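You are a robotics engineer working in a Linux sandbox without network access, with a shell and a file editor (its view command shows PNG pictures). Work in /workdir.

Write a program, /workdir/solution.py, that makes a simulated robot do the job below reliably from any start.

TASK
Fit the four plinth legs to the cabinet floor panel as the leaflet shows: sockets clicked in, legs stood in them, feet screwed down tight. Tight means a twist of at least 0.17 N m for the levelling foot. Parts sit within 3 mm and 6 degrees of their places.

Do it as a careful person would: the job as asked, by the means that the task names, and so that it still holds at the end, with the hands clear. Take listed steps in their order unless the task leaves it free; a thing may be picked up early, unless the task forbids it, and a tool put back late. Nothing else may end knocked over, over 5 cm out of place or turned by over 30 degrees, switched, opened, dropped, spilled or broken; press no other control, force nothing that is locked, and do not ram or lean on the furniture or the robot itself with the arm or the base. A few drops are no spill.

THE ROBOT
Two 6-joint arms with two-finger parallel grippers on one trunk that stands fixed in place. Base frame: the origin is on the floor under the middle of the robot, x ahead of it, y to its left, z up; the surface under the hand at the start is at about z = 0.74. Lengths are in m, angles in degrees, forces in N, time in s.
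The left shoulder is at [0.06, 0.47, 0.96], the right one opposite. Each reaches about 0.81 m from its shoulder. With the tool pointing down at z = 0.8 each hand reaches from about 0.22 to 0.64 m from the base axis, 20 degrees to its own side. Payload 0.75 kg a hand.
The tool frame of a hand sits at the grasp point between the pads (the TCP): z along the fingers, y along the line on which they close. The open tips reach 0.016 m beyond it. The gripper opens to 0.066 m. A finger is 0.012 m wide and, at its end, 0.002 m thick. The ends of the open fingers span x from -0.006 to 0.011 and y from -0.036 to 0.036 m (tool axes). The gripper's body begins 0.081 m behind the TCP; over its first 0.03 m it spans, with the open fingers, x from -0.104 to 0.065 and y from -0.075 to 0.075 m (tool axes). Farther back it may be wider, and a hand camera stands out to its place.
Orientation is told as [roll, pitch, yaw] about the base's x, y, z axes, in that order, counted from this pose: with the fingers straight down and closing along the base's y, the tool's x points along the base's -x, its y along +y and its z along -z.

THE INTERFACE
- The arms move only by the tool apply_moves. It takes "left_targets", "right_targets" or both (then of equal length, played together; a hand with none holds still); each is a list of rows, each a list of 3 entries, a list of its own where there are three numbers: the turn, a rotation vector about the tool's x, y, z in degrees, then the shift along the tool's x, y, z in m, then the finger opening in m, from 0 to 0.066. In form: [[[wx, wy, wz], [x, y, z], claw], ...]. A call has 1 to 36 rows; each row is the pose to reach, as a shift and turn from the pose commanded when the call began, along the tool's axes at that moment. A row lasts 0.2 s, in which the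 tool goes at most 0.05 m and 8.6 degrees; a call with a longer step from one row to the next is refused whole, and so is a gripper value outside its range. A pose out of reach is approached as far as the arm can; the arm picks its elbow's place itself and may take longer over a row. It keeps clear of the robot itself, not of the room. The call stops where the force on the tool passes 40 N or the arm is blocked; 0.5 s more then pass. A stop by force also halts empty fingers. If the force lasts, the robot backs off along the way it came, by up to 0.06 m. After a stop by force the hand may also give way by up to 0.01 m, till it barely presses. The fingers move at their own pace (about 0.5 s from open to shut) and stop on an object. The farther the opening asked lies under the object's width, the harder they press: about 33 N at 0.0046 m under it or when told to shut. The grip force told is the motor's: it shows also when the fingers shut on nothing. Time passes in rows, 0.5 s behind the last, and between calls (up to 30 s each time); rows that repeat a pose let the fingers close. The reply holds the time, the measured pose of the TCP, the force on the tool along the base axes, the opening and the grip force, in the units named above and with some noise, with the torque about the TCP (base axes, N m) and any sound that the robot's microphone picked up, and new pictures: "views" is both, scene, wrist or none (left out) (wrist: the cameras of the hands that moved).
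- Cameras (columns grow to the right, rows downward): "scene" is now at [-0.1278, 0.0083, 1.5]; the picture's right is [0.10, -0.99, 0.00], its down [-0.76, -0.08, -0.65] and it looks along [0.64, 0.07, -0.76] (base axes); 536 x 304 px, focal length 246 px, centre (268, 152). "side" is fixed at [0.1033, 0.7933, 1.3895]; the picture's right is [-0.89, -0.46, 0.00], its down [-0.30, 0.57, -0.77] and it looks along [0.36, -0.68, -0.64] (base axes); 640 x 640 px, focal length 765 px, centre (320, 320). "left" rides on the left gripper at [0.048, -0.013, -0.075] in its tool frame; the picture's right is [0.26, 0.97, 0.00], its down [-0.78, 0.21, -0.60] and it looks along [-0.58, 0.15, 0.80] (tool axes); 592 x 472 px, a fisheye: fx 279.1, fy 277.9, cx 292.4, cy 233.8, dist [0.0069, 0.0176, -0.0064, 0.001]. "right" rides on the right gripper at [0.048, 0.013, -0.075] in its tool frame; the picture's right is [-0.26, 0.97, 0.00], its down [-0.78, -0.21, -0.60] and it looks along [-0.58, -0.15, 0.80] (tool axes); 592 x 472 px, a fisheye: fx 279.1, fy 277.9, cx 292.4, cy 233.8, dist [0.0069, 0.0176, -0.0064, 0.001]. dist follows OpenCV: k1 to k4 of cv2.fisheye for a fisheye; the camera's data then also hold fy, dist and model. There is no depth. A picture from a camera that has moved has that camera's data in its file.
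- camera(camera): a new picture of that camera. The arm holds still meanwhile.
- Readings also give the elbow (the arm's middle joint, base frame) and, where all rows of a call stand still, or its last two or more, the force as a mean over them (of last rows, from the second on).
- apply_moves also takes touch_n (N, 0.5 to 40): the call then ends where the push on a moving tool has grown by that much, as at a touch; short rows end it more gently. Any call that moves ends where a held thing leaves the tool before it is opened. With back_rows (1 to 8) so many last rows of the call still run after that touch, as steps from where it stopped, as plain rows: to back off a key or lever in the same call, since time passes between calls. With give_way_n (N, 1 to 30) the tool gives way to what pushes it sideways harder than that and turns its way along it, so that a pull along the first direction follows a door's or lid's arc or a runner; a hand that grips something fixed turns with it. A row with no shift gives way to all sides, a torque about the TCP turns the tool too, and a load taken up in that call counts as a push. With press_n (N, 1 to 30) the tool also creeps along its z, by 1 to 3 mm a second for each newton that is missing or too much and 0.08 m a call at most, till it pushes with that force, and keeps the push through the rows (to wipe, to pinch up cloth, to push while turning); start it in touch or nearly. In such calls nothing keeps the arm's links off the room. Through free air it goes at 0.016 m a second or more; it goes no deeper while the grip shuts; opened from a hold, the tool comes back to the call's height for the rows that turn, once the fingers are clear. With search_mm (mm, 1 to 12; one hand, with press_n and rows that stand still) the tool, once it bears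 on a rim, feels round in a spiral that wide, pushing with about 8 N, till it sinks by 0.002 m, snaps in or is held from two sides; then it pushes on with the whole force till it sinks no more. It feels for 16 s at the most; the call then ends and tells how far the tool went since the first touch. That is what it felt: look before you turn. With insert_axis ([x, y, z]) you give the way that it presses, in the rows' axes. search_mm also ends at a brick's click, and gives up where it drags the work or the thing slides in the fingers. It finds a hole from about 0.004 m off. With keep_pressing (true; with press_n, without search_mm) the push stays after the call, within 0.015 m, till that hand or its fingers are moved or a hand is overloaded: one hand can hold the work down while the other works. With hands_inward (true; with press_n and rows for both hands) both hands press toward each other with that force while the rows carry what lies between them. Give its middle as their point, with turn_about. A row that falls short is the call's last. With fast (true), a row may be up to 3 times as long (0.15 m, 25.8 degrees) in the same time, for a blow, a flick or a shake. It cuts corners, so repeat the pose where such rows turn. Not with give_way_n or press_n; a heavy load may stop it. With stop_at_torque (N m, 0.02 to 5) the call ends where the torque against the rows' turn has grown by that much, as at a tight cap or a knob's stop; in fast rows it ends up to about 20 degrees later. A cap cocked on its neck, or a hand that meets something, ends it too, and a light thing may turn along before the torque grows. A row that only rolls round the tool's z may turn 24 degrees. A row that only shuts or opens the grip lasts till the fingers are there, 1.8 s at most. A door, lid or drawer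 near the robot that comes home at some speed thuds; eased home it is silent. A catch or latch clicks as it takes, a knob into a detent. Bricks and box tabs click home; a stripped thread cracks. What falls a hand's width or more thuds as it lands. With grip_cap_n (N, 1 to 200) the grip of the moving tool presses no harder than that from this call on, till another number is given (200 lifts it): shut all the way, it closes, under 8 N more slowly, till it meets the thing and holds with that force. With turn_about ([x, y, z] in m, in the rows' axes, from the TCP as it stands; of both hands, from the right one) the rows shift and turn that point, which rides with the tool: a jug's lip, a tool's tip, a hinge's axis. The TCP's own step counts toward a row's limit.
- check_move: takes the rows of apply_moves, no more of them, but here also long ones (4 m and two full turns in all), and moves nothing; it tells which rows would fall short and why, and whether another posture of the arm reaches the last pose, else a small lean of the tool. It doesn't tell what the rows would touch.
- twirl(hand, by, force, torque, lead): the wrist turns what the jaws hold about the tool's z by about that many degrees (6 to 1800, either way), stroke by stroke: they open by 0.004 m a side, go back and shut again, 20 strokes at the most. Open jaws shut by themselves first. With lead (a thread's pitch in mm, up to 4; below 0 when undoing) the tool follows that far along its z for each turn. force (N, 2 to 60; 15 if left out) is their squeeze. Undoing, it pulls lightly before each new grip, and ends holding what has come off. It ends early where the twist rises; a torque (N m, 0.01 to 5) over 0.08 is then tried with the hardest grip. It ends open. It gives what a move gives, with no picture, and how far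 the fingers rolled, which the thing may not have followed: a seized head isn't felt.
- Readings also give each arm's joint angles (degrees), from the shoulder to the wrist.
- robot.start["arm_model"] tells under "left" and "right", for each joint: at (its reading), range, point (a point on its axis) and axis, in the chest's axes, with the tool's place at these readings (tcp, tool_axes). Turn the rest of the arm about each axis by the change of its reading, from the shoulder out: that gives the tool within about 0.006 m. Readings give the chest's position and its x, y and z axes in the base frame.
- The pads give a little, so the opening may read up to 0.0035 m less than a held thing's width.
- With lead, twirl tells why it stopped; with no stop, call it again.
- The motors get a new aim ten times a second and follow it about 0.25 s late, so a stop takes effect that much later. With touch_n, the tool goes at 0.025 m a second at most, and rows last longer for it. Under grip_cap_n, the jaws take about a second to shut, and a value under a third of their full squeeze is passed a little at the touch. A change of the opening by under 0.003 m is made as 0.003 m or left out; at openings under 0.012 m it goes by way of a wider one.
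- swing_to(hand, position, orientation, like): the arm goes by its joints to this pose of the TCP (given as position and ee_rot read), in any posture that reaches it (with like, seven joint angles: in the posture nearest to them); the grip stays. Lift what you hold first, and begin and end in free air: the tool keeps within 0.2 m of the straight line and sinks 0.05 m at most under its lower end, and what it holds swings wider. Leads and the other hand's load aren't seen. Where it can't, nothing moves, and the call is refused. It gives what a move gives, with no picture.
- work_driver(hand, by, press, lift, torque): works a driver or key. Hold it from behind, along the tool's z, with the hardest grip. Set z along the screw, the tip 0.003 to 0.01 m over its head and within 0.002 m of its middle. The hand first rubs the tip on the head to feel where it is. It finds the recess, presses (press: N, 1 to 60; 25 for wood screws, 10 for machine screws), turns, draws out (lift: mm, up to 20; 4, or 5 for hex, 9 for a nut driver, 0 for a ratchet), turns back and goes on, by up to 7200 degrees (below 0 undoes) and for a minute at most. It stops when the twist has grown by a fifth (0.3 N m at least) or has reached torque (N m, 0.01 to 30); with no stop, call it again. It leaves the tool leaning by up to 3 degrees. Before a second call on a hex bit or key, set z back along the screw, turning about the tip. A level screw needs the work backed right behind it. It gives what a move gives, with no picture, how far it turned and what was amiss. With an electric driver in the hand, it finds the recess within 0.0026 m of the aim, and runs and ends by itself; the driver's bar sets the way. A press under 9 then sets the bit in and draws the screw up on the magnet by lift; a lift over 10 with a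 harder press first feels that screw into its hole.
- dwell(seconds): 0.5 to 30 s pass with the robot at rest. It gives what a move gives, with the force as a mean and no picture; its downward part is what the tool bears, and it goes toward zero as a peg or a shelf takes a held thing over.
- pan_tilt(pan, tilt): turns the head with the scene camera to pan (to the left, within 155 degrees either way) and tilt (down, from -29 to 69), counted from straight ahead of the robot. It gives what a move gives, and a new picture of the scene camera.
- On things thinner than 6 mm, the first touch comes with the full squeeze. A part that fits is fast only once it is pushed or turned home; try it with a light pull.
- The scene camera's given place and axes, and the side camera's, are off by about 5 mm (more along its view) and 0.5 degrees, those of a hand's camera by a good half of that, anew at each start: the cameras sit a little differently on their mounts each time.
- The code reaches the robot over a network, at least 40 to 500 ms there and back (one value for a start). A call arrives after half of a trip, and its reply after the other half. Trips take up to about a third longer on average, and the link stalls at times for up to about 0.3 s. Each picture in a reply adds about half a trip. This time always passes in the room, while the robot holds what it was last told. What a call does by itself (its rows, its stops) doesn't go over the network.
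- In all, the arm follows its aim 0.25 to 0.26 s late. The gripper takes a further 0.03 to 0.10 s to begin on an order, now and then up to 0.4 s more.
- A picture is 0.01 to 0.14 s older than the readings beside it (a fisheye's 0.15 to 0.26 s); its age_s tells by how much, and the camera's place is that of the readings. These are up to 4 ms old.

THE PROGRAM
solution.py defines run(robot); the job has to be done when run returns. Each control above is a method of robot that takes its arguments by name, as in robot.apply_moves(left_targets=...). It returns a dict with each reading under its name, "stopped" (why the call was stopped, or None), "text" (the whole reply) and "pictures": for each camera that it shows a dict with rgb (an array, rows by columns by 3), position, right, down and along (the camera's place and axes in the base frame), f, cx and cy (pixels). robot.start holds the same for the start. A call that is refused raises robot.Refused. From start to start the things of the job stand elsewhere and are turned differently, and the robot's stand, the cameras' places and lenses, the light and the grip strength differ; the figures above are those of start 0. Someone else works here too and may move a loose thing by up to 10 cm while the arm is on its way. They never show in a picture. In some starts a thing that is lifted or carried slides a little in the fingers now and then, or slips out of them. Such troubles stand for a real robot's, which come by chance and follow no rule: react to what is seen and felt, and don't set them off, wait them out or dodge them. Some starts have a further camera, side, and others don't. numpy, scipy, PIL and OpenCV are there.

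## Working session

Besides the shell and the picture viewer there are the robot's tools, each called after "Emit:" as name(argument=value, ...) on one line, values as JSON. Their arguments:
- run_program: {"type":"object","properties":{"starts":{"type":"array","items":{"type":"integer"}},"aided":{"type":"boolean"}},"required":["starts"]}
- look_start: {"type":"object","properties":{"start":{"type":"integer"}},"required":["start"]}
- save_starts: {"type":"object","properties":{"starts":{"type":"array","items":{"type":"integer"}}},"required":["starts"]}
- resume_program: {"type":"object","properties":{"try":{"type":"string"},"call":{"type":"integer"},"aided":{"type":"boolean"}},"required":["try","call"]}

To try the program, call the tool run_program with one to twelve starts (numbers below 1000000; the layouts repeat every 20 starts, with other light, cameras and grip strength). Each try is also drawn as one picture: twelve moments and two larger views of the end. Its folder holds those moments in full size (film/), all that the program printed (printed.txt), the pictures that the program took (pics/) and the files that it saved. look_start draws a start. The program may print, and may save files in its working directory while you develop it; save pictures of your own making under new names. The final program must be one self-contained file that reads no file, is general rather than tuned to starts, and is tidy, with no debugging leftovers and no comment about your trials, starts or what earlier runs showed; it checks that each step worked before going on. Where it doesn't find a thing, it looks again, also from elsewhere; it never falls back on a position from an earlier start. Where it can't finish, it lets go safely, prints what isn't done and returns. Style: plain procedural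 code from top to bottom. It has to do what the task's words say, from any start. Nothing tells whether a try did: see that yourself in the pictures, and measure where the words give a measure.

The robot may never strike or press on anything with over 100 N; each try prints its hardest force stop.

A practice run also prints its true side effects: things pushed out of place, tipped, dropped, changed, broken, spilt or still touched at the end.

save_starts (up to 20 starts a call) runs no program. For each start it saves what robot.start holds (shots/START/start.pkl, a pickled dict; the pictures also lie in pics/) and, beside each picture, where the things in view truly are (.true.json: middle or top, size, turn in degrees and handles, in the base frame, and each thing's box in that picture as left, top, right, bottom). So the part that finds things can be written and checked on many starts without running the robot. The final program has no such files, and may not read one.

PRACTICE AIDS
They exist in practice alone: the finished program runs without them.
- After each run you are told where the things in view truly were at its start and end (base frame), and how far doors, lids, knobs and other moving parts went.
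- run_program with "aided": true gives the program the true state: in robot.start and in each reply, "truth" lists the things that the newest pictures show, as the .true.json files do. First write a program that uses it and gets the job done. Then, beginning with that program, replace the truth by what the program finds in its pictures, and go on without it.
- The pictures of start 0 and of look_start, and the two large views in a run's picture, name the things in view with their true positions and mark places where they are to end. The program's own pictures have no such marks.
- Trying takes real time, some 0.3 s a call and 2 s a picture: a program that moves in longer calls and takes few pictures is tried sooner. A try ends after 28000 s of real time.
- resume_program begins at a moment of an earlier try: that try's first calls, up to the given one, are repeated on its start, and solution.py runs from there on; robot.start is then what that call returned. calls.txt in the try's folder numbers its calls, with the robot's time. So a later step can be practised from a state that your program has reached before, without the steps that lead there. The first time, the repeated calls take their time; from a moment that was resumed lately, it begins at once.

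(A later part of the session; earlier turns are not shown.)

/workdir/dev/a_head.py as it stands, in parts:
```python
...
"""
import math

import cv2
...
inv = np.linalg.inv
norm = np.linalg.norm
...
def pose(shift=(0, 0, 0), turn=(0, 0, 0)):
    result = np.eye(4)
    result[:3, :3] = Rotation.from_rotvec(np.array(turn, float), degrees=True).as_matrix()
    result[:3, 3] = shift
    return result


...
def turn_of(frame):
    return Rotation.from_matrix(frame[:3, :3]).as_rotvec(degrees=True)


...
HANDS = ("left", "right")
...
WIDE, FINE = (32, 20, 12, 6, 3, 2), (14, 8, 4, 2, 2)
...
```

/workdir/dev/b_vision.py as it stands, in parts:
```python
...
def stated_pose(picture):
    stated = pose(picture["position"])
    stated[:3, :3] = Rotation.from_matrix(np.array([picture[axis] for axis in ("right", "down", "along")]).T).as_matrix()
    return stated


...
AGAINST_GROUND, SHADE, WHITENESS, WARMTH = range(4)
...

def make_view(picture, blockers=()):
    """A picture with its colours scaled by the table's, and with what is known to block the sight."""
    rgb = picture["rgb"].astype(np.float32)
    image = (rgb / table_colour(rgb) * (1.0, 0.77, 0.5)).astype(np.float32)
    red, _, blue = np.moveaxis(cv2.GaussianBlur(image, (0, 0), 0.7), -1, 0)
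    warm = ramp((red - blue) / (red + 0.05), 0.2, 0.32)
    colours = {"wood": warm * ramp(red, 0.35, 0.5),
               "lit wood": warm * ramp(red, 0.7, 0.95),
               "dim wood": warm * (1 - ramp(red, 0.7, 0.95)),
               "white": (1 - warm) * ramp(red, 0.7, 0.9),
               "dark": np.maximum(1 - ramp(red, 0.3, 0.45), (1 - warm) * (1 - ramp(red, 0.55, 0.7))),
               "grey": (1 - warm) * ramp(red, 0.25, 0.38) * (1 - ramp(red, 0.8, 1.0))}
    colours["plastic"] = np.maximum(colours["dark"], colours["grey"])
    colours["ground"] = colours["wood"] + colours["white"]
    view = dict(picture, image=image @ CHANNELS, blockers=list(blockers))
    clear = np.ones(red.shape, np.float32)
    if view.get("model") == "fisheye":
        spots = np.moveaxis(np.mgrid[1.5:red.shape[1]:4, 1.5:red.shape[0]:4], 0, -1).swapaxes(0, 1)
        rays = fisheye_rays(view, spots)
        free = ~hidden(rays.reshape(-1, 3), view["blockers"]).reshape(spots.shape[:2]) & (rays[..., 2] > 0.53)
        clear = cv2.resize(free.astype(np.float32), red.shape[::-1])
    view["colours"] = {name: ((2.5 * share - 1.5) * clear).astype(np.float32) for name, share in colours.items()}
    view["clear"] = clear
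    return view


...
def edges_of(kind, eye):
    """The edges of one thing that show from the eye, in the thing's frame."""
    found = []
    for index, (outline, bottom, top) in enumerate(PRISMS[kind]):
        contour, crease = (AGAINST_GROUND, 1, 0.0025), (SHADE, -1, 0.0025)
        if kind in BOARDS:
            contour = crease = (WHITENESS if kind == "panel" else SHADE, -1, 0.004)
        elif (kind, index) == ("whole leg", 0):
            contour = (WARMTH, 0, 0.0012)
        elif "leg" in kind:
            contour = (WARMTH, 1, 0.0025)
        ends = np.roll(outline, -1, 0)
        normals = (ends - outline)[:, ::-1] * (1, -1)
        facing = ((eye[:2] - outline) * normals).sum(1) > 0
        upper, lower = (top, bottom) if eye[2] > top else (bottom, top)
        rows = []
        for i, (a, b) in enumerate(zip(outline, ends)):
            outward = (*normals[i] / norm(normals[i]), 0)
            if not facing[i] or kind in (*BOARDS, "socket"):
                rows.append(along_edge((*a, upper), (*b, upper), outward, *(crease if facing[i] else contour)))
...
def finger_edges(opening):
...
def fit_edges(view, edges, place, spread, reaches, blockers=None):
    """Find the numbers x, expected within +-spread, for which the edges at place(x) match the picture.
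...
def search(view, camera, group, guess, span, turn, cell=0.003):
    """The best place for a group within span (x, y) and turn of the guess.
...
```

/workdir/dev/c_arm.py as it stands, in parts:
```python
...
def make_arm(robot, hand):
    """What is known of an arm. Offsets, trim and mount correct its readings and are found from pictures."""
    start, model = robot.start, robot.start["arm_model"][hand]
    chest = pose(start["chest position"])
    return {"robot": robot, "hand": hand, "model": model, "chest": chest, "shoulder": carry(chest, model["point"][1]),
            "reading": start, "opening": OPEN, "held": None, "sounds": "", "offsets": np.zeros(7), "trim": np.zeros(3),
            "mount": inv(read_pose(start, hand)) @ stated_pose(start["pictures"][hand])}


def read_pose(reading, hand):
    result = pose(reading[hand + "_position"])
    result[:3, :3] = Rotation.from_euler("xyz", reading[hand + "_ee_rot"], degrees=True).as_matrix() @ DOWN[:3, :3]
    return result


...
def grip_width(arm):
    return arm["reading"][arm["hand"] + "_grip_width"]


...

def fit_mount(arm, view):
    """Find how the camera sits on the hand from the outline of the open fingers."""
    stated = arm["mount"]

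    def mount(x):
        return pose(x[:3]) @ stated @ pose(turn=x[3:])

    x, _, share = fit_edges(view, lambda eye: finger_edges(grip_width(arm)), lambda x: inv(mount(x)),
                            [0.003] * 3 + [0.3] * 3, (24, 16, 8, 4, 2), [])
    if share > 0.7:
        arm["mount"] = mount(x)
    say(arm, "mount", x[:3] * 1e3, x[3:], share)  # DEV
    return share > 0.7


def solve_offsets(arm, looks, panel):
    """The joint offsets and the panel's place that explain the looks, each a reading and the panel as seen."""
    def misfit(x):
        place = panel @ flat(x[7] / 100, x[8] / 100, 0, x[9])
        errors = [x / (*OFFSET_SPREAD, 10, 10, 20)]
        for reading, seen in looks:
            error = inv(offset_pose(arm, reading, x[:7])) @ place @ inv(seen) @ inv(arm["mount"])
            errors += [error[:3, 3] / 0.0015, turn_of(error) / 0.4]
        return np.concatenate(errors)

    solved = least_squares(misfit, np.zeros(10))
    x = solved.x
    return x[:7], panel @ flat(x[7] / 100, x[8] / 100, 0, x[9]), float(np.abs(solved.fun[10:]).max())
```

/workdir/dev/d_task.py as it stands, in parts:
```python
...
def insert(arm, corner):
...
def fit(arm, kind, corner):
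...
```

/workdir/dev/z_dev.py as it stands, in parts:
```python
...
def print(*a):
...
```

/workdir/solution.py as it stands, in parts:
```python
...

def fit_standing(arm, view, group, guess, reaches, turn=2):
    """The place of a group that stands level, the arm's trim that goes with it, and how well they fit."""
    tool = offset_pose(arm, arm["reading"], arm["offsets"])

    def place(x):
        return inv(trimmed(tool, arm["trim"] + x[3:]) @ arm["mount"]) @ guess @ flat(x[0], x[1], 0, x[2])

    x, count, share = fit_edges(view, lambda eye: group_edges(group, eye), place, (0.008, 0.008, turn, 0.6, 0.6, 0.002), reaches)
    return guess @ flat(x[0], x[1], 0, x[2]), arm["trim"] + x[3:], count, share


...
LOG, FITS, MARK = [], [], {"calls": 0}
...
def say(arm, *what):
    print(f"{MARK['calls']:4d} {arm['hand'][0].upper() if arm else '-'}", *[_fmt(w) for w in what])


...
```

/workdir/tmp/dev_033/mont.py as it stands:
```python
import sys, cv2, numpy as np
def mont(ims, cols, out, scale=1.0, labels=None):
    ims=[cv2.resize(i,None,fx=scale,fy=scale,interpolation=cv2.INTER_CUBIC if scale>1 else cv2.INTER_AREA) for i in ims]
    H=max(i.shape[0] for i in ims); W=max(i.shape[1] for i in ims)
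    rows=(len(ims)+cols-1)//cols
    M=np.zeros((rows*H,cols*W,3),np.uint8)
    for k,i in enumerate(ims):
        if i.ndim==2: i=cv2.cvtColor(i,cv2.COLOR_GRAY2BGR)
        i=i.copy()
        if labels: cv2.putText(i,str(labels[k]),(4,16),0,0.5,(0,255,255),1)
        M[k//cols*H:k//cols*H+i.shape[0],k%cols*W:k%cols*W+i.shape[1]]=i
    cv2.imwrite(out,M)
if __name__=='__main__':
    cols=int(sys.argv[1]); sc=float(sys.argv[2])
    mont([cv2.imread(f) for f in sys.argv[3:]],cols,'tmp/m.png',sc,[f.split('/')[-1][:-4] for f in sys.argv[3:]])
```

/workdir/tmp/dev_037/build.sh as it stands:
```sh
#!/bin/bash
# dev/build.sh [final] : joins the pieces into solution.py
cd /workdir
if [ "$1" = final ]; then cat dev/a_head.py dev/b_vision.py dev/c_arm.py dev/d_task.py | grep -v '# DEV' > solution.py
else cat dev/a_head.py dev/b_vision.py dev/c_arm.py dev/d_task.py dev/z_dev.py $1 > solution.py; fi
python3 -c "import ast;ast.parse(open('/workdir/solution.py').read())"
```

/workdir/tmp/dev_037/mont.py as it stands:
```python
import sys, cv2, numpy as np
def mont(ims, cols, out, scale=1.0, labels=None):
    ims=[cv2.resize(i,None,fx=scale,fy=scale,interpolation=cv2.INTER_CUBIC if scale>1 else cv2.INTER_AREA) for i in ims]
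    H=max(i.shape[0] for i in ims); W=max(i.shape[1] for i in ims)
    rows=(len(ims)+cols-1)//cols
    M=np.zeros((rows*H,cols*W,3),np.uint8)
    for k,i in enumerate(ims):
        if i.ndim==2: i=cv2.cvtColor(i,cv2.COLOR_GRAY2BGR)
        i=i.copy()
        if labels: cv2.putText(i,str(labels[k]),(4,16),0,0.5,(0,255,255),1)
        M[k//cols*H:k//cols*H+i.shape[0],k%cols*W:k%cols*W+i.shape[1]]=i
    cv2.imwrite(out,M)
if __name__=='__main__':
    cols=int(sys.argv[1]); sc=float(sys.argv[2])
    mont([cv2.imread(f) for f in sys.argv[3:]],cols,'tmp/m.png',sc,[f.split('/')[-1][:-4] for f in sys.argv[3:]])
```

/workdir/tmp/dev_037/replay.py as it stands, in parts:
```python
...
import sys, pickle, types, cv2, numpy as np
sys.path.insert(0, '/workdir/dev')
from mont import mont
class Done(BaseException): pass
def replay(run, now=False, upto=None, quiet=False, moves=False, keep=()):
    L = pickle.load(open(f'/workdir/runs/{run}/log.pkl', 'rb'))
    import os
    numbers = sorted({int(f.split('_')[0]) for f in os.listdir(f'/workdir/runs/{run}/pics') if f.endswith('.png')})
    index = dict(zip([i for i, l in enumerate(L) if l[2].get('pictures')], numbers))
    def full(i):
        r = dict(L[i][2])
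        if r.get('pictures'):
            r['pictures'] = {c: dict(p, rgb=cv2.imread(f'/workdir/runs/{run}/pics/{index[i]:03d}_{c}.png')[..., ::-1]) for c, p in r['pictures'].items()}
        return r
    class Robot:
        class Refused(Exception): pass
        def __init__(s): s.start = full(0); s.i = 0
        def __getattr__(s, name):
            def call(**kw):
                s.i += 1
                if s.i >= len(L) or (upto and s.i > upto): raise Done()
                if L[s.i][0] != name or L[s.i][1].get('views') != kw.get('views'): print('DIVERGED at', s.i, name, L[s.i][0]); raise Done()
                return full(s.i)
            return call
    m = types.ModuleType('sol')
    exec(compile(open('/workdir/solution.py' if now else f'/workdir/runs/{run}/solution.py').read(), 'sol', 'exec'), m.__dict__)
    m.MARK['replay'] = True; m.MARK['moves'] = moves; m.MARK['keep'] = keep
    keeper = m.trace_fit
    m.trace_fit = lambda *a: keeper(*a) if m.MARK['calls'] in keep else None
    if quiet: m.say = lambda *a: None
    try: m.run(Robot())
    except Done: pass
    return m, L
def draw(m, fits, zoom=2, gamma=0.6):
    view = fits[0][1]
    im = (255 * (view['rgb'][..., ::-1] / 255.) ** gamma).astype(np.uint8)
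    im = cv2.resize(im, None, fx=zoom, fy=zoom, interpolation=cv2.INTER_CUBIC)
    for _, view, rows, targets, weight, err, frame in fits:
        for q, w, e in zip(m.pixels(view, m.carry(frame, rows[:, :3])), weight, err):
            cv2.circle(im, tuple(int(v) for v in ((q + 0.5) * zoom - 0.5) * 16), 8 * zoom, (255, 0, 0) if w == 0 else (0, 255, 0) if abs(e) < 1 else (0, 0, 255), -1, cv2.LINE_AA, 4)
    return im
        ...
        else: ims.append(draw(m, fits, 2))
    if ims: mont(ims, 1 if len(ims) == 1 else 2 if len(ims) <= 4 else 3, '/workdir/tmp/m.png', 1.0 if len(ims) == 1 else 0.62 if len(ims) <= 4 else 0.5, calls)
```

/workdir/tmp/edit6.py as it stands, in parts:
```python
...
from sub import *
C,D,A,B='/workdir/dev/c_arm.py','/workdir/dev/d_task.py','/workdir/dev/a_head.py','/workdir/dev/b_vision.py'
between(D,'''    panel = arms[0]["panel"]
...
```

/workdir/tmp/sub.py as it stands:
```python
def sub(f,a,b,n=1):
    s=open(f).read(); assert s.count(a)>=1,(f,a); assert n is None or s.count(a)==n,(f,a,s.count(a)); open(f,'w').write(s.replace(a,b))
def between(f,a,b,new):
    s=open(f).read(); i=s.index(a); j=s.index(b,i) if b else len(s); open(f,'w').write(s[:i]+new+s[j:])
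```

```bash
cd /workdir && grep -h " mount" runs/03[378]*/trace.txt runs/044*/trace.txt | python3 -c "
import sys,re,numpy as np
R=[]
for l in sys.stdin:
    v=[float(x) for x in re.findall(r'-?\d+\.\d+',l)]; R.append(v)
R=np.array(R); np.set_printoptions(precision=2,suppress=True); print(len(R),R.mean(0),R.std(0)); print(R[np.argsort(R[:,-1])][:10])"; python3 - <<'EOF'
import sys; sys.path.insert(0,'/workdir/dev')
from replay import *
m,L=replay('044_start1062',False,22,quiet=True,keep=(8,21))
ims=[draw(m,[f for f in m.FITS if f[0]==c][:1],2) for c in (8,21)]
mont(ims,2,'/workdir/tmp/m.png',0.7,[8,21])
EOF
```

```text
102 [ 0.64 -0.21 -0.56 -0.08  0.04  0.03  0.93] [2.57 1.86 2.71 0.1  0.13 0.18 0.1 ]
[[-2.7   2.7   1.4   0.1  -0.   -0.3   0.5 ]
 [-2.9   2.6   1.4  -0.    0.   -0.3   0.51]
 [-2.9   2.6   1.4  -0.    0.   -0.3   0.51]
 [ 5.4  -3.6  -2.2  -0.    0.    0.1   0.64]
 [ 5.3  -3.7  -2.2   0.    0.1   0.    0.65]
 [-1.2  -5.   -5.1   0.1  -0.2   0.4   0.72]
 [ 1.1  -3.9  -2.5   0.   -0.1   0.3   0.72]
 [ 5.9  -2.6  -1.    0.   -0.3   0.8   0.74]
 [ 0.8   0.9   1.8  -0.    0.3  -0.    0.85]
 [ 0.   -0.1   0.1  -0.1   0.   -0.    0.85]]
```

View /workdir/tmp/m.png

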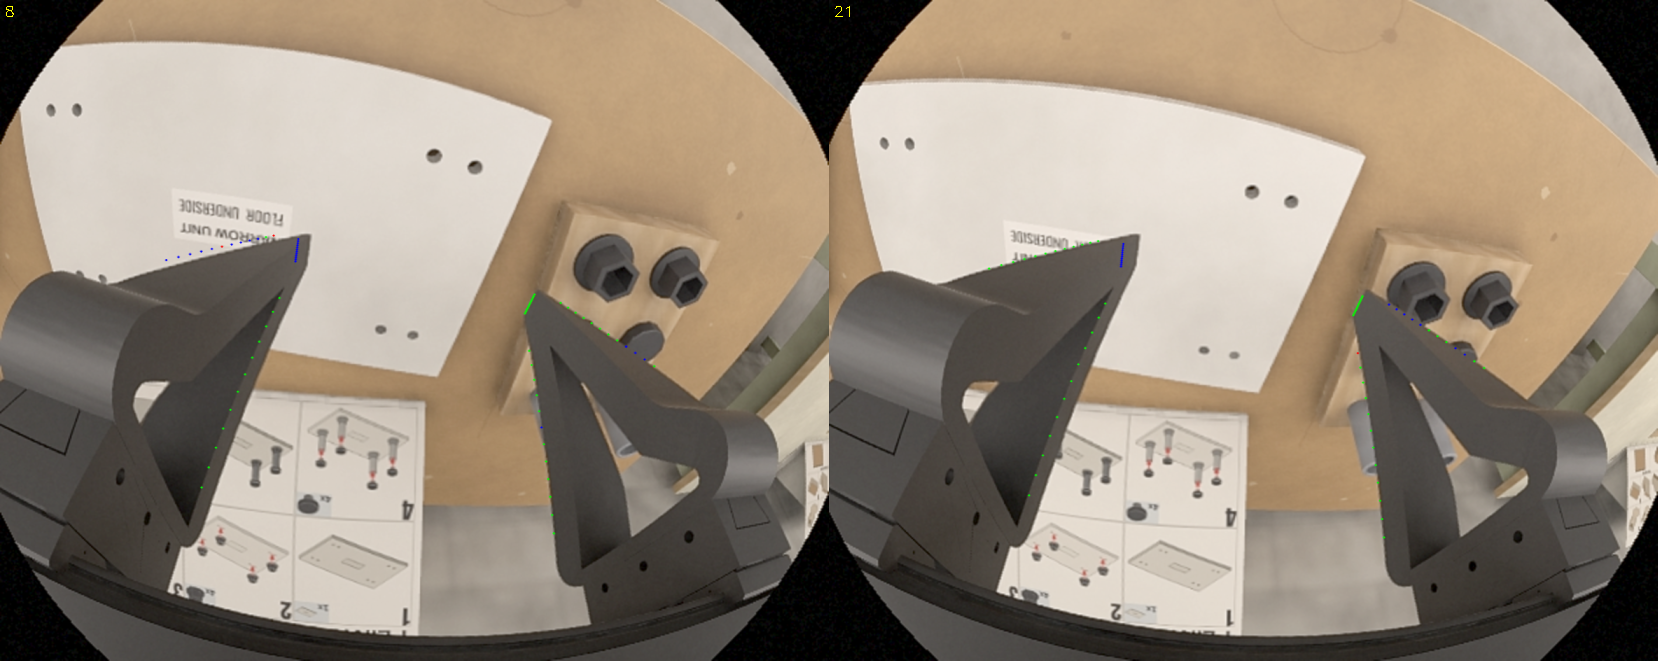

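```bash
cd /workdir && cat > tmp/edit7.py <<'EOF'
import sys; sys.path.insert(0,'/workdir/tmp')
from sub import *
C,D,A,B='/workdir/dev/c_arm.py','/workdir/dev/d_task.py','/workdir/dev/a_head.py','/workdir/dev/b_vision.py'
between(C,'def fit_mount(arm, view):','def solve_offsets','''def fit_mount(arm, view):
    """Find how the camera sits on the hand from the outline of the open fingers; tells whether that worked."""
    edges, fits = finger_edges(grip_width(arm)), []
    for shift in itertools.product((0, -0.004, 0.004), repeat=3):
        def mount(x):
            return pose(shift + x[:3]) @ arm["stated mount"] @ pose(turn=x[3:])

        x, _, share = fit_edges(view, lambda eye: edges, lambda x: inv(mount(x)), [0.003] * 3 + [0.3] * 3, FINE, [])
        fits.append((share - 10 * norm(x[:3]), share, mount(x)))
    _, share, arm["mount"] = max(fits, key=lambda fit: fit[0])
    say(arm, "mount", (arm["mount"] - arm["stated mount"])[:3, 3] * 1e3, turn_of(inv(arm["stated mount"]) @ arm["mount"]), share)  # DEV
    return share > 0.8


''')
sub(C,'''    chest = pose(start["chest position"])
''','''    chest, mount = pose(start["chest position"]), inv(read_pose(start, hand)) @ stated_pose(start["pictures"][hand])
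''')
sub(C,'''"mount": inv(read_pose(start, hand)) @ stated_pose(start["pictures"][hand])}''','''"stated mount": mount, "mount": mount}''')
sub(A,'import math\n','import itertools\nimport math\n')
EOF
python3 tmp/edit7.py && dev/build.sh && cat > tmp/t_mount.py <<'EOF'
import sys,glob,pickle,os,time,numpy as np,cv2
sys.path.insert(0,'/workdir')
import solution as S
from solution import *
out=[]
S.say=lambda arm,*w: out.append(w[1:])
res=[]
for d in sorted(glob.glob('runs/03[378]_*')+glob.glob('runs/044_*')):
    L=pickle.load(open(d+'/log.pkl','rb'))
    numbers = sorted({int(f.split('_')[0]) for f in os.listdir(f'{d}/pics') if f.endswith('.png')})
    idx=[i for i,l in enumerate(L) if l[2].get('pictures')]
    class R: start=L[0][2]
    for h in HANDS:
        rows=[]
        for i,n in [(i,n) for i,n in zip(idx,numbers) if i and h in L[i][2]['pictures']][:3]:
            arm=make_arm(R,h); arm['reading']=L[i][2]
            pic=dict(L[i][2]['pictures'][h],rgb=cv2.imread(f'{d}/pics/{n:03d}_{h}.png')[...,::-1])
            fit_mount(arm,make_view(pic)); rows.append(np.r_[out[-1][0],out[-1][2]])
        rows=np.array(rows); res.append(rows)
        if np.ptp(rows[:,:3],axis=0).max()>0.7 or rows[0,3]<0.85: print(d[5:],h,*rows.round(2))
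res=np.array(res); print(len(res),'share',np.percentile(res[:,0,3],[0,5,50]),np.percentile(res[:,1,3],[0,5,50]),np.percentile(res[:,2,3],[0,5,50]),'spread',np.ptp(res[:,:,:3],axis=1).mean(0))
EOF
time python3 tmp/t_mount.py; rm -f trace.txt
```

```text
033_start30 left [ 1.18 -0.49 -0.68  0.85] [ 1.15 -0.47 -0.64  1.  ] [ 1.13 -0.51 -0.89  0.94]
037_start44 right [-1.78 -0.36 -5.18  0.97] [-1.84 -0.44 -5.16  1.  ] [-1.81 -0.26 -6.04  0.99]
037_start52 left [-1.16 -5.03 -5.22  0.72] [-1.42 -5.24 -3.23  0.99] [-1.45 -5.37 -3.27  0.89]
038_start61 left [ 2.6   1.16 -0.54  0.99] [ 2.54  1.14 -0.52  1.  ] [ 2.55  1.17 -1.46  0.99]
038_start70 left [-0.04 -4.64  0.99  0.75] [-0.07 -4.63  1.04  1.  ] [-0.1  -4.67  0.99  0.94]
044_start1004 left [0.83 0.95 1.82 0.85] [0.8  0.82 1.94 1.  ] [0.82 0.81 1.89 0.99]
044_start1057 left [ 4.63  0.08 -1.09  0.85] [ 4.61  0.19 -0.96  1.  ] [ 4.62  0.16 -1.01  1.  ]
044_start1090 left [-4.46  1.85  1.5   0.83] [-4.44  1.82  1.51  0.89] [-4.46  1.87  1.44  0.92]
96 share [0.72 0.85 0.97] [0.85 0.98 1.  ] [0.89 0.94 1.  ] spread [0.04 0.08 0.15]
real	1m24.361s
user	1m23.123s
sys	0m1.047s
```

```bash
cd /workdir && awk '$1>=425 && $1<=510' runs/044_start1090/trace.txt | cut -c1-200; grep " L " runs/044_start1090/trace.txt | grep "mount\|cal \[" | cut -c1-120
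```

```text
 425 R    move 10 [0.0 0.0 0.0] [10, [0.329, -0.0, 0.944]] -> [307.0 -72.2 848.5] [-2.3 -20.2 -15.1] F [-1.9 -2.8 10.0] g 32.50 
 426 R    move 5 [0.0 0.0 0.0] [6, [0.329, -0.0, 0.944]] -> [307.0 -72.2 848.5] [-2.3 -20.2 -15.1] F [-1.1 -1.0 5.2] g 32.50 
 431 R  find panel <417.8 61.7 yaw -12.6> 371 0.93 1 trim [-0.0 0.1 0.5] 
 431 R  seated leg <0.3 -0.0 -1.5 yaw -1.8 lean 0.6> 71 0.63 
 431 -    truth plinth leg [0.304, -0.073, 0.816] -102.00 0 [0.763, 0.868]
 436 L  search rack <559.6 415.9 yaw 10.2> 0.99 1.00
 436 L  find rack <562.9 416.2 yaw 10.3> 236 1.00 1 trim [-0.3 -0.4 3.3] 
 438 L  find rack <561.4 417.0 yaw 10.3> 182 0.99 1 trim [-0.2 -0.2 3.8] 
 438 L  part foot <-0.3 -0.1 0.0 yaw 0.1> 70 1.00 
 441 L  part foot <-0.2 0.2 0.0 yaw 0.4> 69 0.99 
 441 L take foot -1 (1, 1) [-0.0 -0.0 -15.0]
 447 L  grasped [2.4 -2.6 2.3] [0.3 -0.6 0.3] 49.90
 454 L  held foot [0.5 0.4 -0.2] [0.0 0.0 0.3] 47 0.92 1 49.90 
 454 L  find panel <433.8 63.7 yaw -12.0> 135 0.96 1 trim [-1.3 -0.9 3.1] 
 457 L  held foot [-0.1 -0.0 -0.0] [-0.0 0.2 -0.0] 51 1.00 1 49.90 
 457 L  find panel <436.0 60.2 yaw -11.7> 121 1.00 1 trim [-1.8 -1.2 3.0] 
 463 L   at <0.2 -2.0 22.2 yaw -0.4 lean 0.6>
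 464 L    move 8 [0.0 0.0 0.0] [7, [-0.006, -0.006, 1.0]] -> [546.1 193.2 906.5] [-0.2 -0.3 3.5] F [3.0 -2.7 6.5] g 49.90 
 464 L   gap 0.15 <0.3 -2.3 22.1 yaw -0.4 lean 0.8>
 465 L    move 10 [0.0 0.0 0.0] [10, [-0.006, -0.006, 1.0], 4] -> [546.5 192.7 906.7] [-0.5 -1.3 3.4] F [0.5 0.9 10.3] g 49.90 the left tool went since the first touch: [0.0001, -0.0005, -0.0002]
 465 L   gap 0.36 <1.1 -3.3 22.4 yaw -0.5 lean 1.8>
 473 L  held foot [-0.2 0.0 -0.0] [0.1 0.4 0.2] 41 0.82 1 49.90 
 473 L  find panel <436.7 57.4 yaw -11.6> 134 0.92 1 trim [-2.1 -1.2 3.0] 
 477 L  held foot [-0.0 0.1 -0.1] [0.3 0.2 0.2] 46 0.92 1 49.90 
 477 L  find panel <435.8 57.5 yaw -11.5> 122 0.96 1 trim [-2.2 -1.1 2.6] 
 482 L   at <-0.8 -0.1 24.0 yaw -0.0 lean 0.2>
 483 L    move 8 [0.0 0.0 0.0] [7, [0.006, -0.012, 1.0]] -> [546.3 189.9 906.4] [-0.3 -1.6 4.3] F [3.6 -2.3 8.3] g 49.90 
 483 L   gap 0.20 <1.2 -3.7 22.2 yaw -0.0 lean 1.6>
 484 L    move 10 [0.0 0.0 0.0] [10, [0.006, -0.012, 1.0], 4] -> [544.9 190.0 906.0] [-0.6 -2.7 3.6] F [4.6 -1.4 10.1] g 49.90 the left tool went since the first touch: [-0.0013, 0.0005, -0.0003]
 484 L   gap -0.13 <0.6 -3.6 21.9 yaw -0.8 lean 2.7>
 492 L  held foot [-0.3 -0.1 -0.0] [-0.2 0.9 0.1] 43 0.86 1 49.90 
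 492 L  find panel <436.9 54.5 yaw -11.4> 135 0.91 1 trim [-2.5 -1.2 2.3] 
 497 L  held foot [-0.0 0.0 -0.0] [0.0 0.2 0.2] 48 0.96 1 49.90 
 497 L  find panel <436.8 55.3 yaw -11.4> 122 0.95 1 trim [-2.5 -1.3 2.2] 
 503 L   at <0.2 -0.4 23.7 yaw -0.1 lean 0.4>
 504 L    move 8 [0.0 0.0 0.0] [7, [0.023, -0.009, 1.0]] -> [546.9 189.8 905.7] [-0.0 -2.1 4.6] F [1.1 0.1 5.9] g 49.90 
 504 L   gap -0.53 <1.8 -1.6 21.5 yaw -0.1 lean 1.0>
 505 L    move 10 [0.0 0.0 0.0] [10, [0.023, -0.009, 1.0], 4] -> [546.6 191.3 905.5] [-0.1 -2.4 3.7] F [-1.3 0.7 8.2] g 49.90 the left tool went since the first touch: [-0.0003, 0.0014, -0.0002]
 505 L   gap -0.64 <2.1 -0.3 21.4 yaw -1.0 lean 1.2>
   8 L mount [-2.9 2.6 1.4] [-0.0 0.0 -0.3] 0.51
  15 L mount [-2.9 2.6 1.4] [-0.0 0.0 -0.3] 0.51
  21 L mount [-2.7 2.7 1.4] [0.1 -0.0 -0.3] 0.50
  27 L mount [-4.4 1.8 1.5] [-0.3 0.3 0.1] 0.94
  27 L cal [-0.0 -0.0 0.0 -0.1 -3.9 -0.3 0.2] <461.0 59.0 yaw -6.6> 0.15
  30 L cal [0.0 0.3 -0.0 -0.2 -4.1 -0.6 1.7] <465.3 60.9 yaw -4.8> 1.50
  32 L cal [0.0 0.3 -0.0 -0.0 -4.0 -0.7 3.9] <470.1 65.4 yaw -2.5> 1.72
  34 L cal [0.0 0.5 0.0 -0.2 -4.1 -0.8 4.1] <471.0 65.0 yaw -2.4> 2.11
  37 L cal [0.0 0.5 -0.0 -0.2 -4.3 -0.6 4.7] <471.8 67.0 yaw -2.0> 2.21
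```

```bash
cd /workdir && python3 dev/replay.py 044_start1090 454 457 477 497 && grep " L  find" runs/044_start1090/trace.txt | cut -c1-100 | awk '{printf "%s %s %s %s %s| ", $1,$4,$(NF-2),$(NF-1),$NF} END {print ""}'
```

```text
62 rack [-0.0 -0.3 3.5]| 65 rack [-0.0 -0.4 2.7]| 81 panel [-0.1 -0.2 2.2]| 84 panel [-0.2 -0.2 1.9]| 100 panel [0.0 -0.2 2.1]| 145 panel [0.0 -0.2 1.9]| 148 panel [-0.0 -0.2 2.1]| 174 panel [0.0 -0.2 2.1]| 184 rack [0.0 -0.1 3.6]| 187 rack [-0.2 -0.3 2.9]| 203 panel [0.3 -0.7 3.1]| 208 panel [0.3 -0.7 3.1]| 223 panel [-0.0 -0.3 3.2]| 267 rack [-0.1 -0.2 4.3]| 270 rack [-0.6 -0.4 5.1]| 286 panel [-0.4 -0.4 3.0]| 289 panel [-0.4 -0.3 3.0]| 304 panel [-0.5 -0.1 4.3]| 355 rack [0.0 -0.2 4.2]| 358 rack -0.1 5.1] FAILED| 373 panel [-0.4 -0.2 2.2]| 376 panel [-0.5 -0.3 1.9]| 390 panel [-0.2 0.0 2.6]| 436 rack [-0.3 -0.4 3.3]| 438 rack [-0.2 -0.2 3.8]| 454 panel [-1.3 -0.9 3.1]| 457 panel [-1.8 -1.2 3.0]| 473 panel [-2.1 -1.2 3.0]| 477 panel [-2.2 -1.1 2.6]| 492 panel [-2.5 -1.2 2.3]| 497 panel [-2.5 -1.3 2.2]| 513 panel [-2.3 -1.0 1.9]| 518 panel [-2.6 -1.2 2.2]| 535 panel [-2.9 -1.2 2.5]| 537 panel [-2.8 -0.9 2.5]| 
```

View /workdir/tmp/m.png

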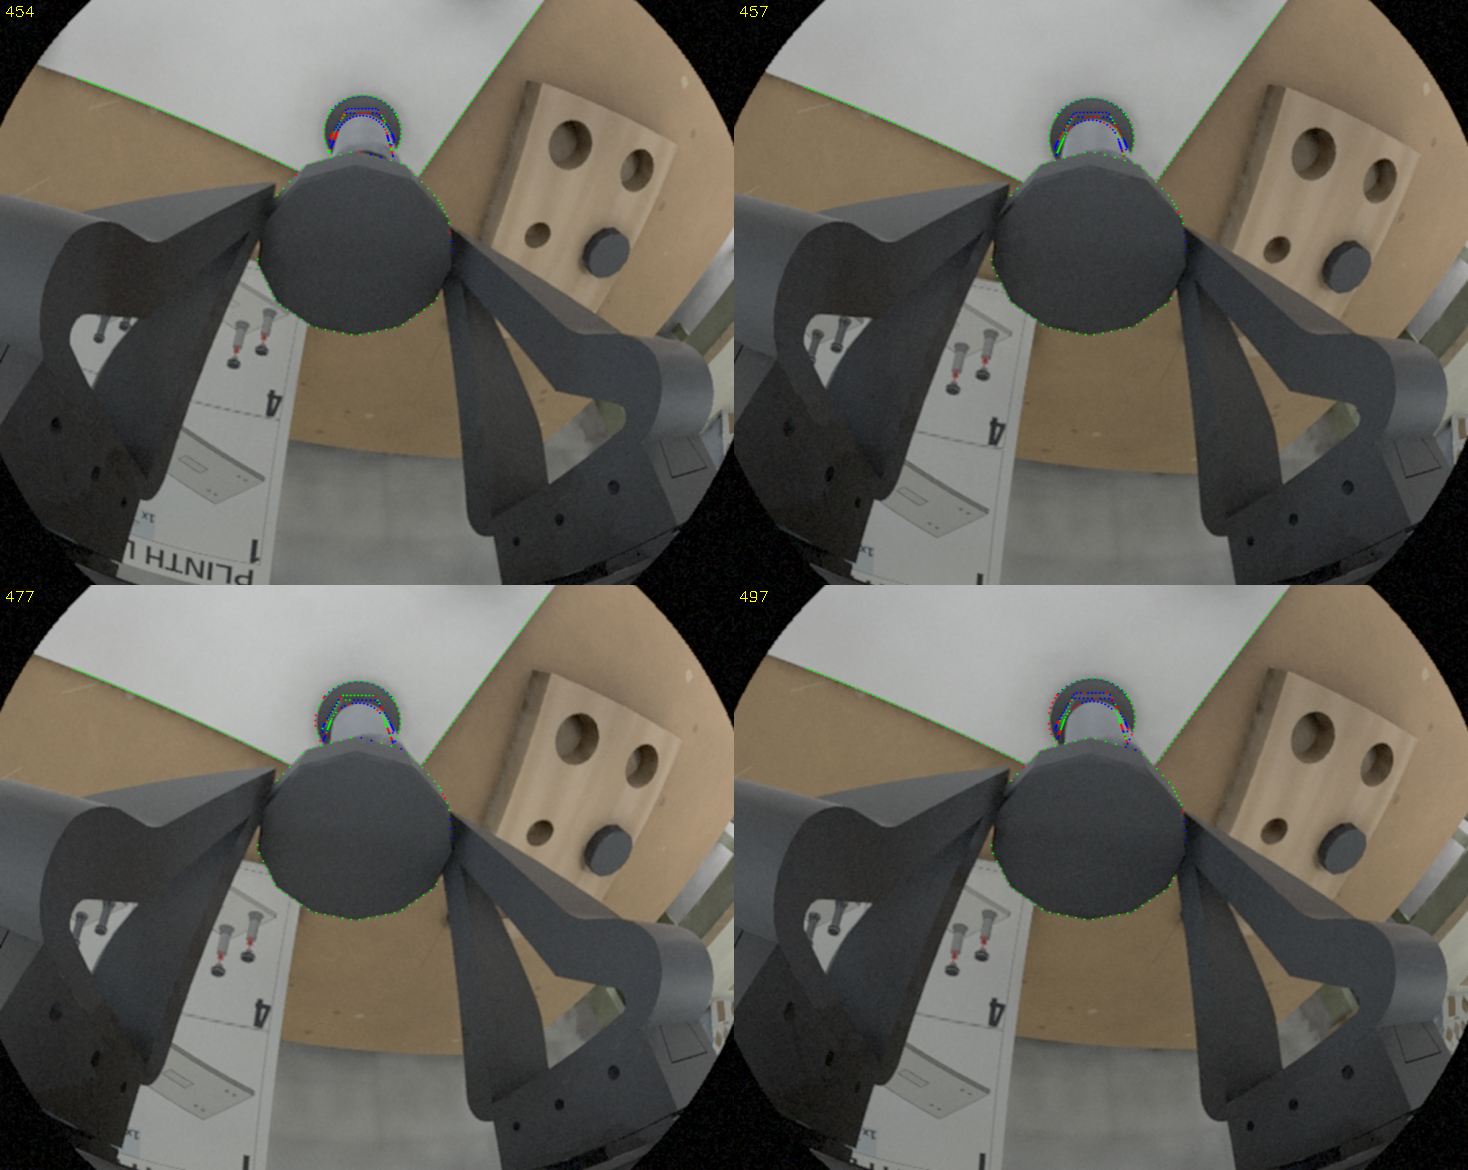

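```bash
cd /workdir && cat > tmp/t_foot.py <<'EOF'
import glob,re,sys,numpy as np
np.set_printoptions(precision=2,suppress=True,linewidth=200)
kind=sys.argv[1]; R=[]
for d in sorted(sum([glob.glob(f'runs/{p}_*') for p in sys.argv[2:]],[])):
    T=open(d+'/trace.txt').read().split('\n'); last={}
    i=0
    for i,l in enumerate(T):
        m=re.search(r' ([LR]) take (\w+) \S+ \((\S+), ',l)
        if m and m[2]==kind:
            h=m[1]; pre=[np.array(re.search(r'trim \[(.*?)\]',x)[1].split(),float) for x in T[:i] if f' {h}  find' in x and 'FAILED' not in x]
            tr=[]; off=None; n=0
            for x in T[i+1:]:
                if 'seated' in x or 'take' in x or 'twirl' in x: break
                if ' find panel' in x and off is None: tr.append(np.array(re.search(r'trim \[(.*?)\]',x)[1].split(),float))
                if '   at <' in x: n+=1
                g=re.search(r'gap (\S+) <(\S+) (\S+) \S+ yaw',x)
                if g and float(g[1])<-7 and off is None: off=(float(g[2]),float(g[3]))
            if off and tr: R.append([*np.median(pre,0)[:2],*tr[0][:2],*tr[-1][:2],*off,n,int(m[3]),1 if h=='L' else -1])
R=np.array(R); print(len(R),'tries',np.bincount(R[:,8].astype(int)))
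for row in (1,-1):
  for h in (1,-1):
    S=R[(R[:,9]==row)&(R[:,10]==h)]; d=S[:,4:6]-S[:,0:2]
    print(row,h,'dtrim mean',d.mean(0),'sd',d.std(0),'off mean',S[:,6:8].mean(0),'sd',S[:,6:8].std(0),'slope y/trimx %.2f r %.2f'%(np.polyfit(d[:,0],S[:,7],1)[0],np.corrcoef(d[:,0],S[:,7])[0,1]),'x/trimy %.2f r %.2f'%(np.polyfit(d[:,1],S[:,6],1)[0],np.corrcoef(d[:,1],S[:,6])[0,1]))
EOF
for k in foot leg socket; do echo $k; python3 tmp/t_foot.py $k 037 038 044; done
```

```text
foot
120 tries [  0 116   2   2]
1 1 dtrim mean [-0.13 -0.19] sd [0.42 0.3 ] off mean [1.16 0.09] sd [1.41 1.17] slope y/trimx -1.43 r -0.52 x/trimy 2.36 r 0.50
1 -1 dtrim mean [-0.06 -0.01] sd [0.27 0.28] off mean [1.79 0.65] sd [1.32 1.23] slope y/trimx -0.35 r -0.08 x/trimy 2.00 r 0.43
-1 1 dtrim mean [-0.04 -0.04] sd [0.15 0.12] off mean [1.51 0.32] sd [0.63 1.05] slope y/trimx -2.17 r -0.31 x/trimy -0.74 r -0.14
-1 -1 dtrim mean [-0.08 -0.25] sd [0.15 0.11] off mean [0.68 0.7 ] sd [0.63 1.22] slope y/trimx -0.26 r -0.03 x/trimy -0.64 r -0.11
leg
133 tries [  0 131   2]
1 1 dtrim mean [-0.02 -0.21] sd [0.16 0.09] off mean [3.36 0.07] sd [2.76 1.05] slope y/trimx 2.00 r 0.30 x/trimy -7.87 r -0.26
1 -1 dtrim mean [-0.05 -0.32] sd [0.25 0.1 ] off mean [1.76 0.63] sd [1.84 1.15] slope y/trimx -1.32 r -0.29 x/trimy -4.82 r -0.26
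-1 1 dtrim mean [ 0.05 -0.2 ] sd [0.17 0.2 ] off mean [ 0.52 -0.07] sd [1.21 0.58] slope y/trimx 0.59 r 0.17 x/trimy -0.19 r -0.03
-1 -1 dtrim mean [-0.12 -0.34] sd [0.24 0.14] off mean [1.03 0.66] sd [1.3  1.21] slope y/trimx -0.62 r -0.12 x/trimy 0.08 r 0.01
socket
140 tries [  0 139   1]
1 1 dtrim mean [-0.03 -0.19] sd [0.11 0.12] off mean [ 0.36 -0.18] sd [0.83 0.4 ] slope y/trimx -0.17 r -0.05 x/trimy 0.15 r 0.02
1 -1 dtrim mean [ 0.01 -0.17] sd [0.18 0.1 ] off mean [0.67 0.25] sd [0.69 0.71] slope y/trimx 0.52 r 0.13 x/trimy 1.94 r 0.29
-1 1 dtrim mean [-0.06 -0.03] sd [0.13 0.12] off mean [0.63 0.13] sd [0.42 0.43] slope y/trimx -0.95 r -0.29 x/trimy -0.49 r -0.14
-1 -1 dtrim mean [0.   0.11] sd [0.12 0.07] off mean [0.91 0.46] sd [0.22 0.36] slope y/trimx -0.94 r -0.32 x/trimy -0.25 r -0.08
```

```bash
cd /workdir && python3 - <<'EOF'
import sys; sys.path.insert(0,'/workdir/dev')
from replay import *
m,L=replay('044_start1067',False,424,quiet=True,keep=(418,423))
ims=[draw(m,[f for f in m.FITS if f[0]==c][-1:],2,1.0) for c in (418,423)]
mont(ims,2,'/workdir/tmp/m.png',0.7,[418,423])
EOF
grep -h "seated leg" runs/044*/trace.txt runs/038*/trace.txt | awk '{print $(NF-0), $(NF-1)}' | sort | head -12 | tr '\n' ';'
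```

```text
Stopped: the leg is not home. Not done: near right leg, far left foot, far right foot, near left foot, near right foot.
0.50 56;0.61 68;0.61 68;0.61 68;0.62 69;0.62 69;0.62 70;0.62 70;0.62 70;0.62 70;0.62 70;0.63 71;
```

View /workdir/tmp/m.png

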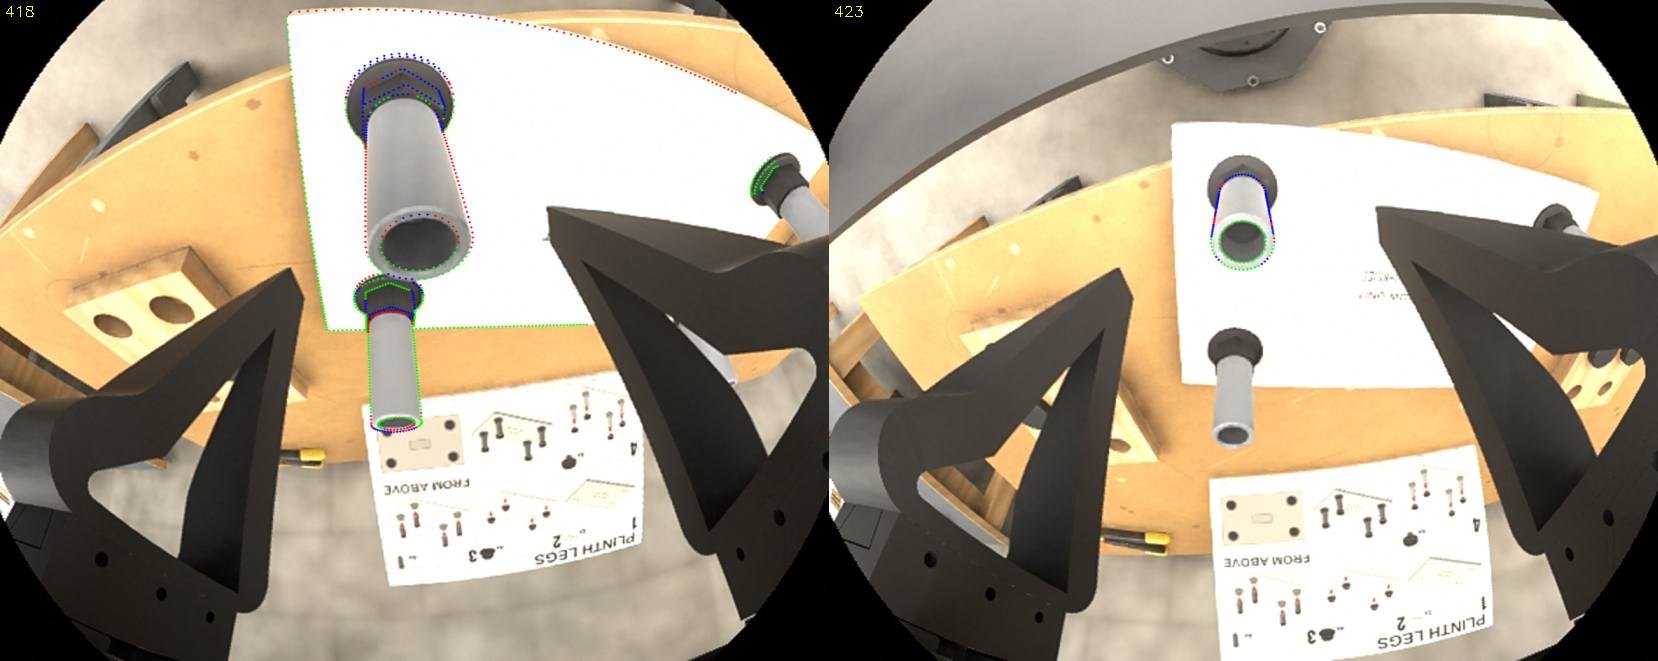

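```bash
cd /workdir && cat > dev/ab.py <<'EOF'
"""python3 dev/ab.py RUN... : replays runs with their own program and repeats each fit with the present one."""
import sys, types, pickle, numpy as np, collections
sys.path.insert(0, '/workdir/dev')
import replay as RP
np.set_printoptions(precision=1, suppress=True, linewidth=200)
new = types.ModuleType('new'); exec(compile(open('/workdir/solution.py').read(), 'new', 'exec'), new.__dict__); new.MARK['replay'] = True; new.say = lambda *a: None
only = [a[2:] for a in sys.argv[1:] if a.startswith('--')]
stats = collections.defaultdict(list)
def hook(m, run):
    cache = {}
    def nview(view):
        if cache.get('id') != (m.MARK['calls'], len(view['blockers'])):
            cache['id'] = (m.MARK['calls'], len(view['blockers'])); cache['v'] = dict(new.make_view(view, view['blockers'][:4]), blockers=view['blockers'])
        return cache['v']
    def label(group, caller):
        return caller + ':' + group[0][0] + ('+leg' if any(k == 'leg' for k, _ in group[1:]) else '')
    ff, fs = m.fit_free, m.fit_standing
    def fit_free(view, group, guess, spread, reaches):
        a = ff(view, group, guess, spread, reaches); key = label(group, sys._getframe(2).f_code.co_name)
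        if not only or any(o in key for o in only):
            b = new.fit_free(nview(view), group, guess, spread, reaches)
            stats[key].append((a[2], b[2], np.linalg.norm((a[0] - b[0])[:3, 3]) * 1e3, run, m.MARK['calls']))
        return a
    def fit_standing(arm, view, group, guess, reaches, *rest):
        a = fs(arm, view, group, guess, reaches, *rest); key = label(group, 'standing')
        if not only or any(o in key for o in only):
            b = new.fit_standing(arm, nview(view), group, guess, reaches, *rest)
            stats[key].append((a[3], b[3], np.linalg.norm((a[0] - b[0])[:3, 3]) * 1e3, run, m.MARK['calls']))
        return a
    m.fit_free, m.fit_standing = fit_free, fit_standing
for run in [a for a in sys.argv[1:] if not a.startswith('--')]:
    RP.replay(run, quiet=True, hook=lambda m: hook(m, run))
for key, S in sorted(stats.items()):
    best = {}
    for s in S:
        k = s[3:]; o = best.get(k, (0, 0, 0)); best[k] = (max(o[0], s[0]), max(o[1], s[1]), s[2] if s[0] > o[0] else o[2])
    A = np.array(list(best.values())); K = list(best)
    print(f'{key:28s} n={len(A):3d} old', (np.percentile(A[:, 0], [0, 5, 50]) * 100), 'new', (np.percentile(A[:, 1], [0, 5, 50]) * 100), 'shift mm', np.percentile(A[:, 2], [50, 95, 100]), 'worst', K[np.argmin(A[:, 1] - A[:, 0])], K[np.argmax(A[:, 2])])
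EOF
python3 - <<'EOF'
import sys; sys.path.insert(0,'/workdir/tmp')
from sub import *
sub('/workdir/dev/replay.py','moves=False, keep=()):','moves=False, keep=(), hook=None):')
sub('/workdir/dev/replay.py','    try: m.run(Robot())','    if hook: hook(m)\n    try: m.run(Robot())')
B='/workdir/dev/b_vision.py'
sub(B,'''        elif (kind, index) == ("whole leg", 0):
            contour = (WARMTH, 0, 0.0012)
        elif "leg" in kind:
            contour = (WARMTH, 1, 0.0025)
''','''        elif "leg" in kind:
            contour = (WARMTH, 0, 0.0012 if (kind, index) == ("whole leg", 0) else 0.0025)
''')
EOF
dev/build.sh; time python3 dev/ab.py --leg 044_start1067 044_start1090 044_start63 044_start1071 044_start1027 | cut -c1-220
```

```text
Stopped: the leg is not home. Not done: near right leg, far left foot, far right foot, near left foot, near right foot.
Stopped: the foot does not go in. Not done: far left foot, far right foot, near left foot, near right foot.
Done: four sockets are clicked in, four legs stand in them and four feet are tight.
Done: four sockets are clicked in, four legs stand in them and four feet are tight.
Done: four sockets are clicked in, four legs stand in them and four feet are tight.
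fit:leg                      n= 20 old [20.54 48.53 66.52] new [66.07 67.77 97.32] shift mm [0.46 1.61 3.49] worst ('044_start63', 408) ('044_start1067', 423)
look:whole leg               n= 40 old [71.79 84.57 94.55] new [78.51 87.28 95.56] shift mm [0.03 0.31 0.7 ] worst ('044_start1027', 340) ('044_start63', 389)
standing:leg                 n= 41 old [65.18 78.57 98.21] new [72.32 80.36 98.21] shift mm [0.   0.14 2.85] worst ('044_start1090', 361) ('044_start1027', 276)
standing:panel+leg           n=105 old [63.98 81.06 96.01] new [79.82 85.48 97.6 ] shift mm [ 0.2  17.38 21.  ] worst ('044_start1090', 457) ('044_start1090', 535)
standing:rack+leg            n= 82 old [69.59 84.07 96.37] new [69.59 83.76 96.62] shift mm [0.   0.06 0.25] worst ('044_start1027', 276) ('044_start1027', 268)
real	2m19.979s
user	2m19.308s
sys	0m0.910s
```

```bash
cd /workdir && (awk '$1>=76 && $1<=90' runs/044_start1027/trace.txt; sed -n '/push back/,$p' runs/044_start1027/trace.txt) | cut -c1-330; python3 dev/ev.py 044 | sed -n '/1027/,/1039/p' | grep moved
```

```text
  76 L   at <0.9 -1.0 10.1 yaw -0.1 lean 0.2>
  77 L    move 8 [0.0 0.0 0.0] [7, [-0.005, -0.002, 1.0]] -> [461.8 192.4 790.5] [-0.3 -0.0 -0.4] F [-3.4 2.3 8.4] g 36.00 
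  77 L   gap -1.05 <1.6 -0.9 9.9 yaw 0.1 lean 0.5>
  78 L    move 10 [0.0 0.0 0.0] [10, [-0.005, -0.002, 1.0], 4] -> [460.8 193.5 781.2] [-0.3 0.0 -0.3] F [-0.3 1.5 5.6] g 36.00 the left tool went since the first touch: [-0.0011, 0.0012, -0.0092] | stopped in row 10 (left hand): it sank and bears again, or is held from two sides
  78 L   gap -10.43 <0.7 0.1 0.6 yaw 0.2 lean 0.5>
  79 L    move 10 [0.0 0.0 0.0] [20, [-0.005, -0.002, 1.0]] -> [461.2 193.8 780.0] [-0.4 -0.1 -0.4] F [-9.4 6.4 20.5] g 36.00 heard: snap
  80 L    move 10 [0.0 0.0 0.0] [5, [-0.005, -0.002, 1.0]] -> [460.0 187.2 781.7] [-1.2 -0.4 -0.2] F [3.0 -3.6 -4.0] g 36.00 stopped in row 9 (left hand): the force on the tool passed its limit at 69 N (the readings are from after the stop)
  85 L  find panel <542.1 33.7 yaw 0.7> 245 0.99 1 trim [-0.0 0.1 0.2] 
  85 L  seated socket <0.3 0.0 -1.1 yaw -0.0 lean 0.5> 62 0.97 
  85 -    truth leg socket [0.452, 0.179, 0.767] -90.00 0 [0.747, 0.786]
 831 L push back 125.00 0 <-125.6 20.2 0.0 yaw -15.3>
 845 L    move 4 [-15.8 3.8 2.9]  -> [359.3 72.2 765.3] [0.0 0.1 -16.6] F [-1.0 0.8 2.8] g 64.20 stopped in row 4 (left hand): the force on the tool passed its limit at 41 N (the readings are from after the stop)
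 850 L  find panel <488.8 30.5 yaw -16.7> 547 0.99 1 trim [-0.0 0.1 -0.0] 
 850 L push back 40.00 0 <-50.3 -8.3 0.0 yaw -16.0>
 863 L  find panel <524.9 14.0 yaw -17.5> 549 0.98 1 trim [-0.0 0.0 -0.3] 
 863 L push back 0.00 0 <-14.1 -24.4 0.0 yaw -16.7>
Done: four sockets are clicked in, four legs stand in them and four feet are tight.
     moved panel 153-154 t=238.0 [-14.   3.] -1.0
     moved panel 154-155 t=239.6 [-9.  3.] -1.0
     moved panel 155-156 t=240.9 [-8.  3.] -1.0
     moved panel 156-157 t=242.2 [-7.  3.] -1.0
     moved panel 157-158 t=243.5 [-9.  3.] -2.0
     moved panel 158-159 t=244.8 [-9.  2.] -1.0
     moved panel 159-160 t=246.1 [-10.   3.] -1.0
     moved panel 160-161 t=247.4 [-10.   2.] -1.0
     moved panel 161-162 t=248.7 [-9.  3.] -1.0
     moved panel 162-163 t=250.0 [-9.  2.] -1.0
     moved panel 163-164 t=251.3 [-9.  2.] -1.0
     moved panel 164-165 t=252.6 [-11.   3.] -1.0
     moved panel 840-841 t=1594.3 [ 18. -13.] 0.0
     moved panel 841-842 t=1596.0 [18. -7.] 0.0
     moved panel 842-843 t=1597.8 [16. -5.] 0.0
     moved panel 843-844 t=1599.5 [15. -3.] -1.0
     moved panel 844-845 t=1600.9 [ 8. -3.] 0.0
     moved panel 855-856 t=1618.1 [ 20. -12.] 0.0
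     moved panel 856-857 t=1619.8 [14. -4.] 0.0
```

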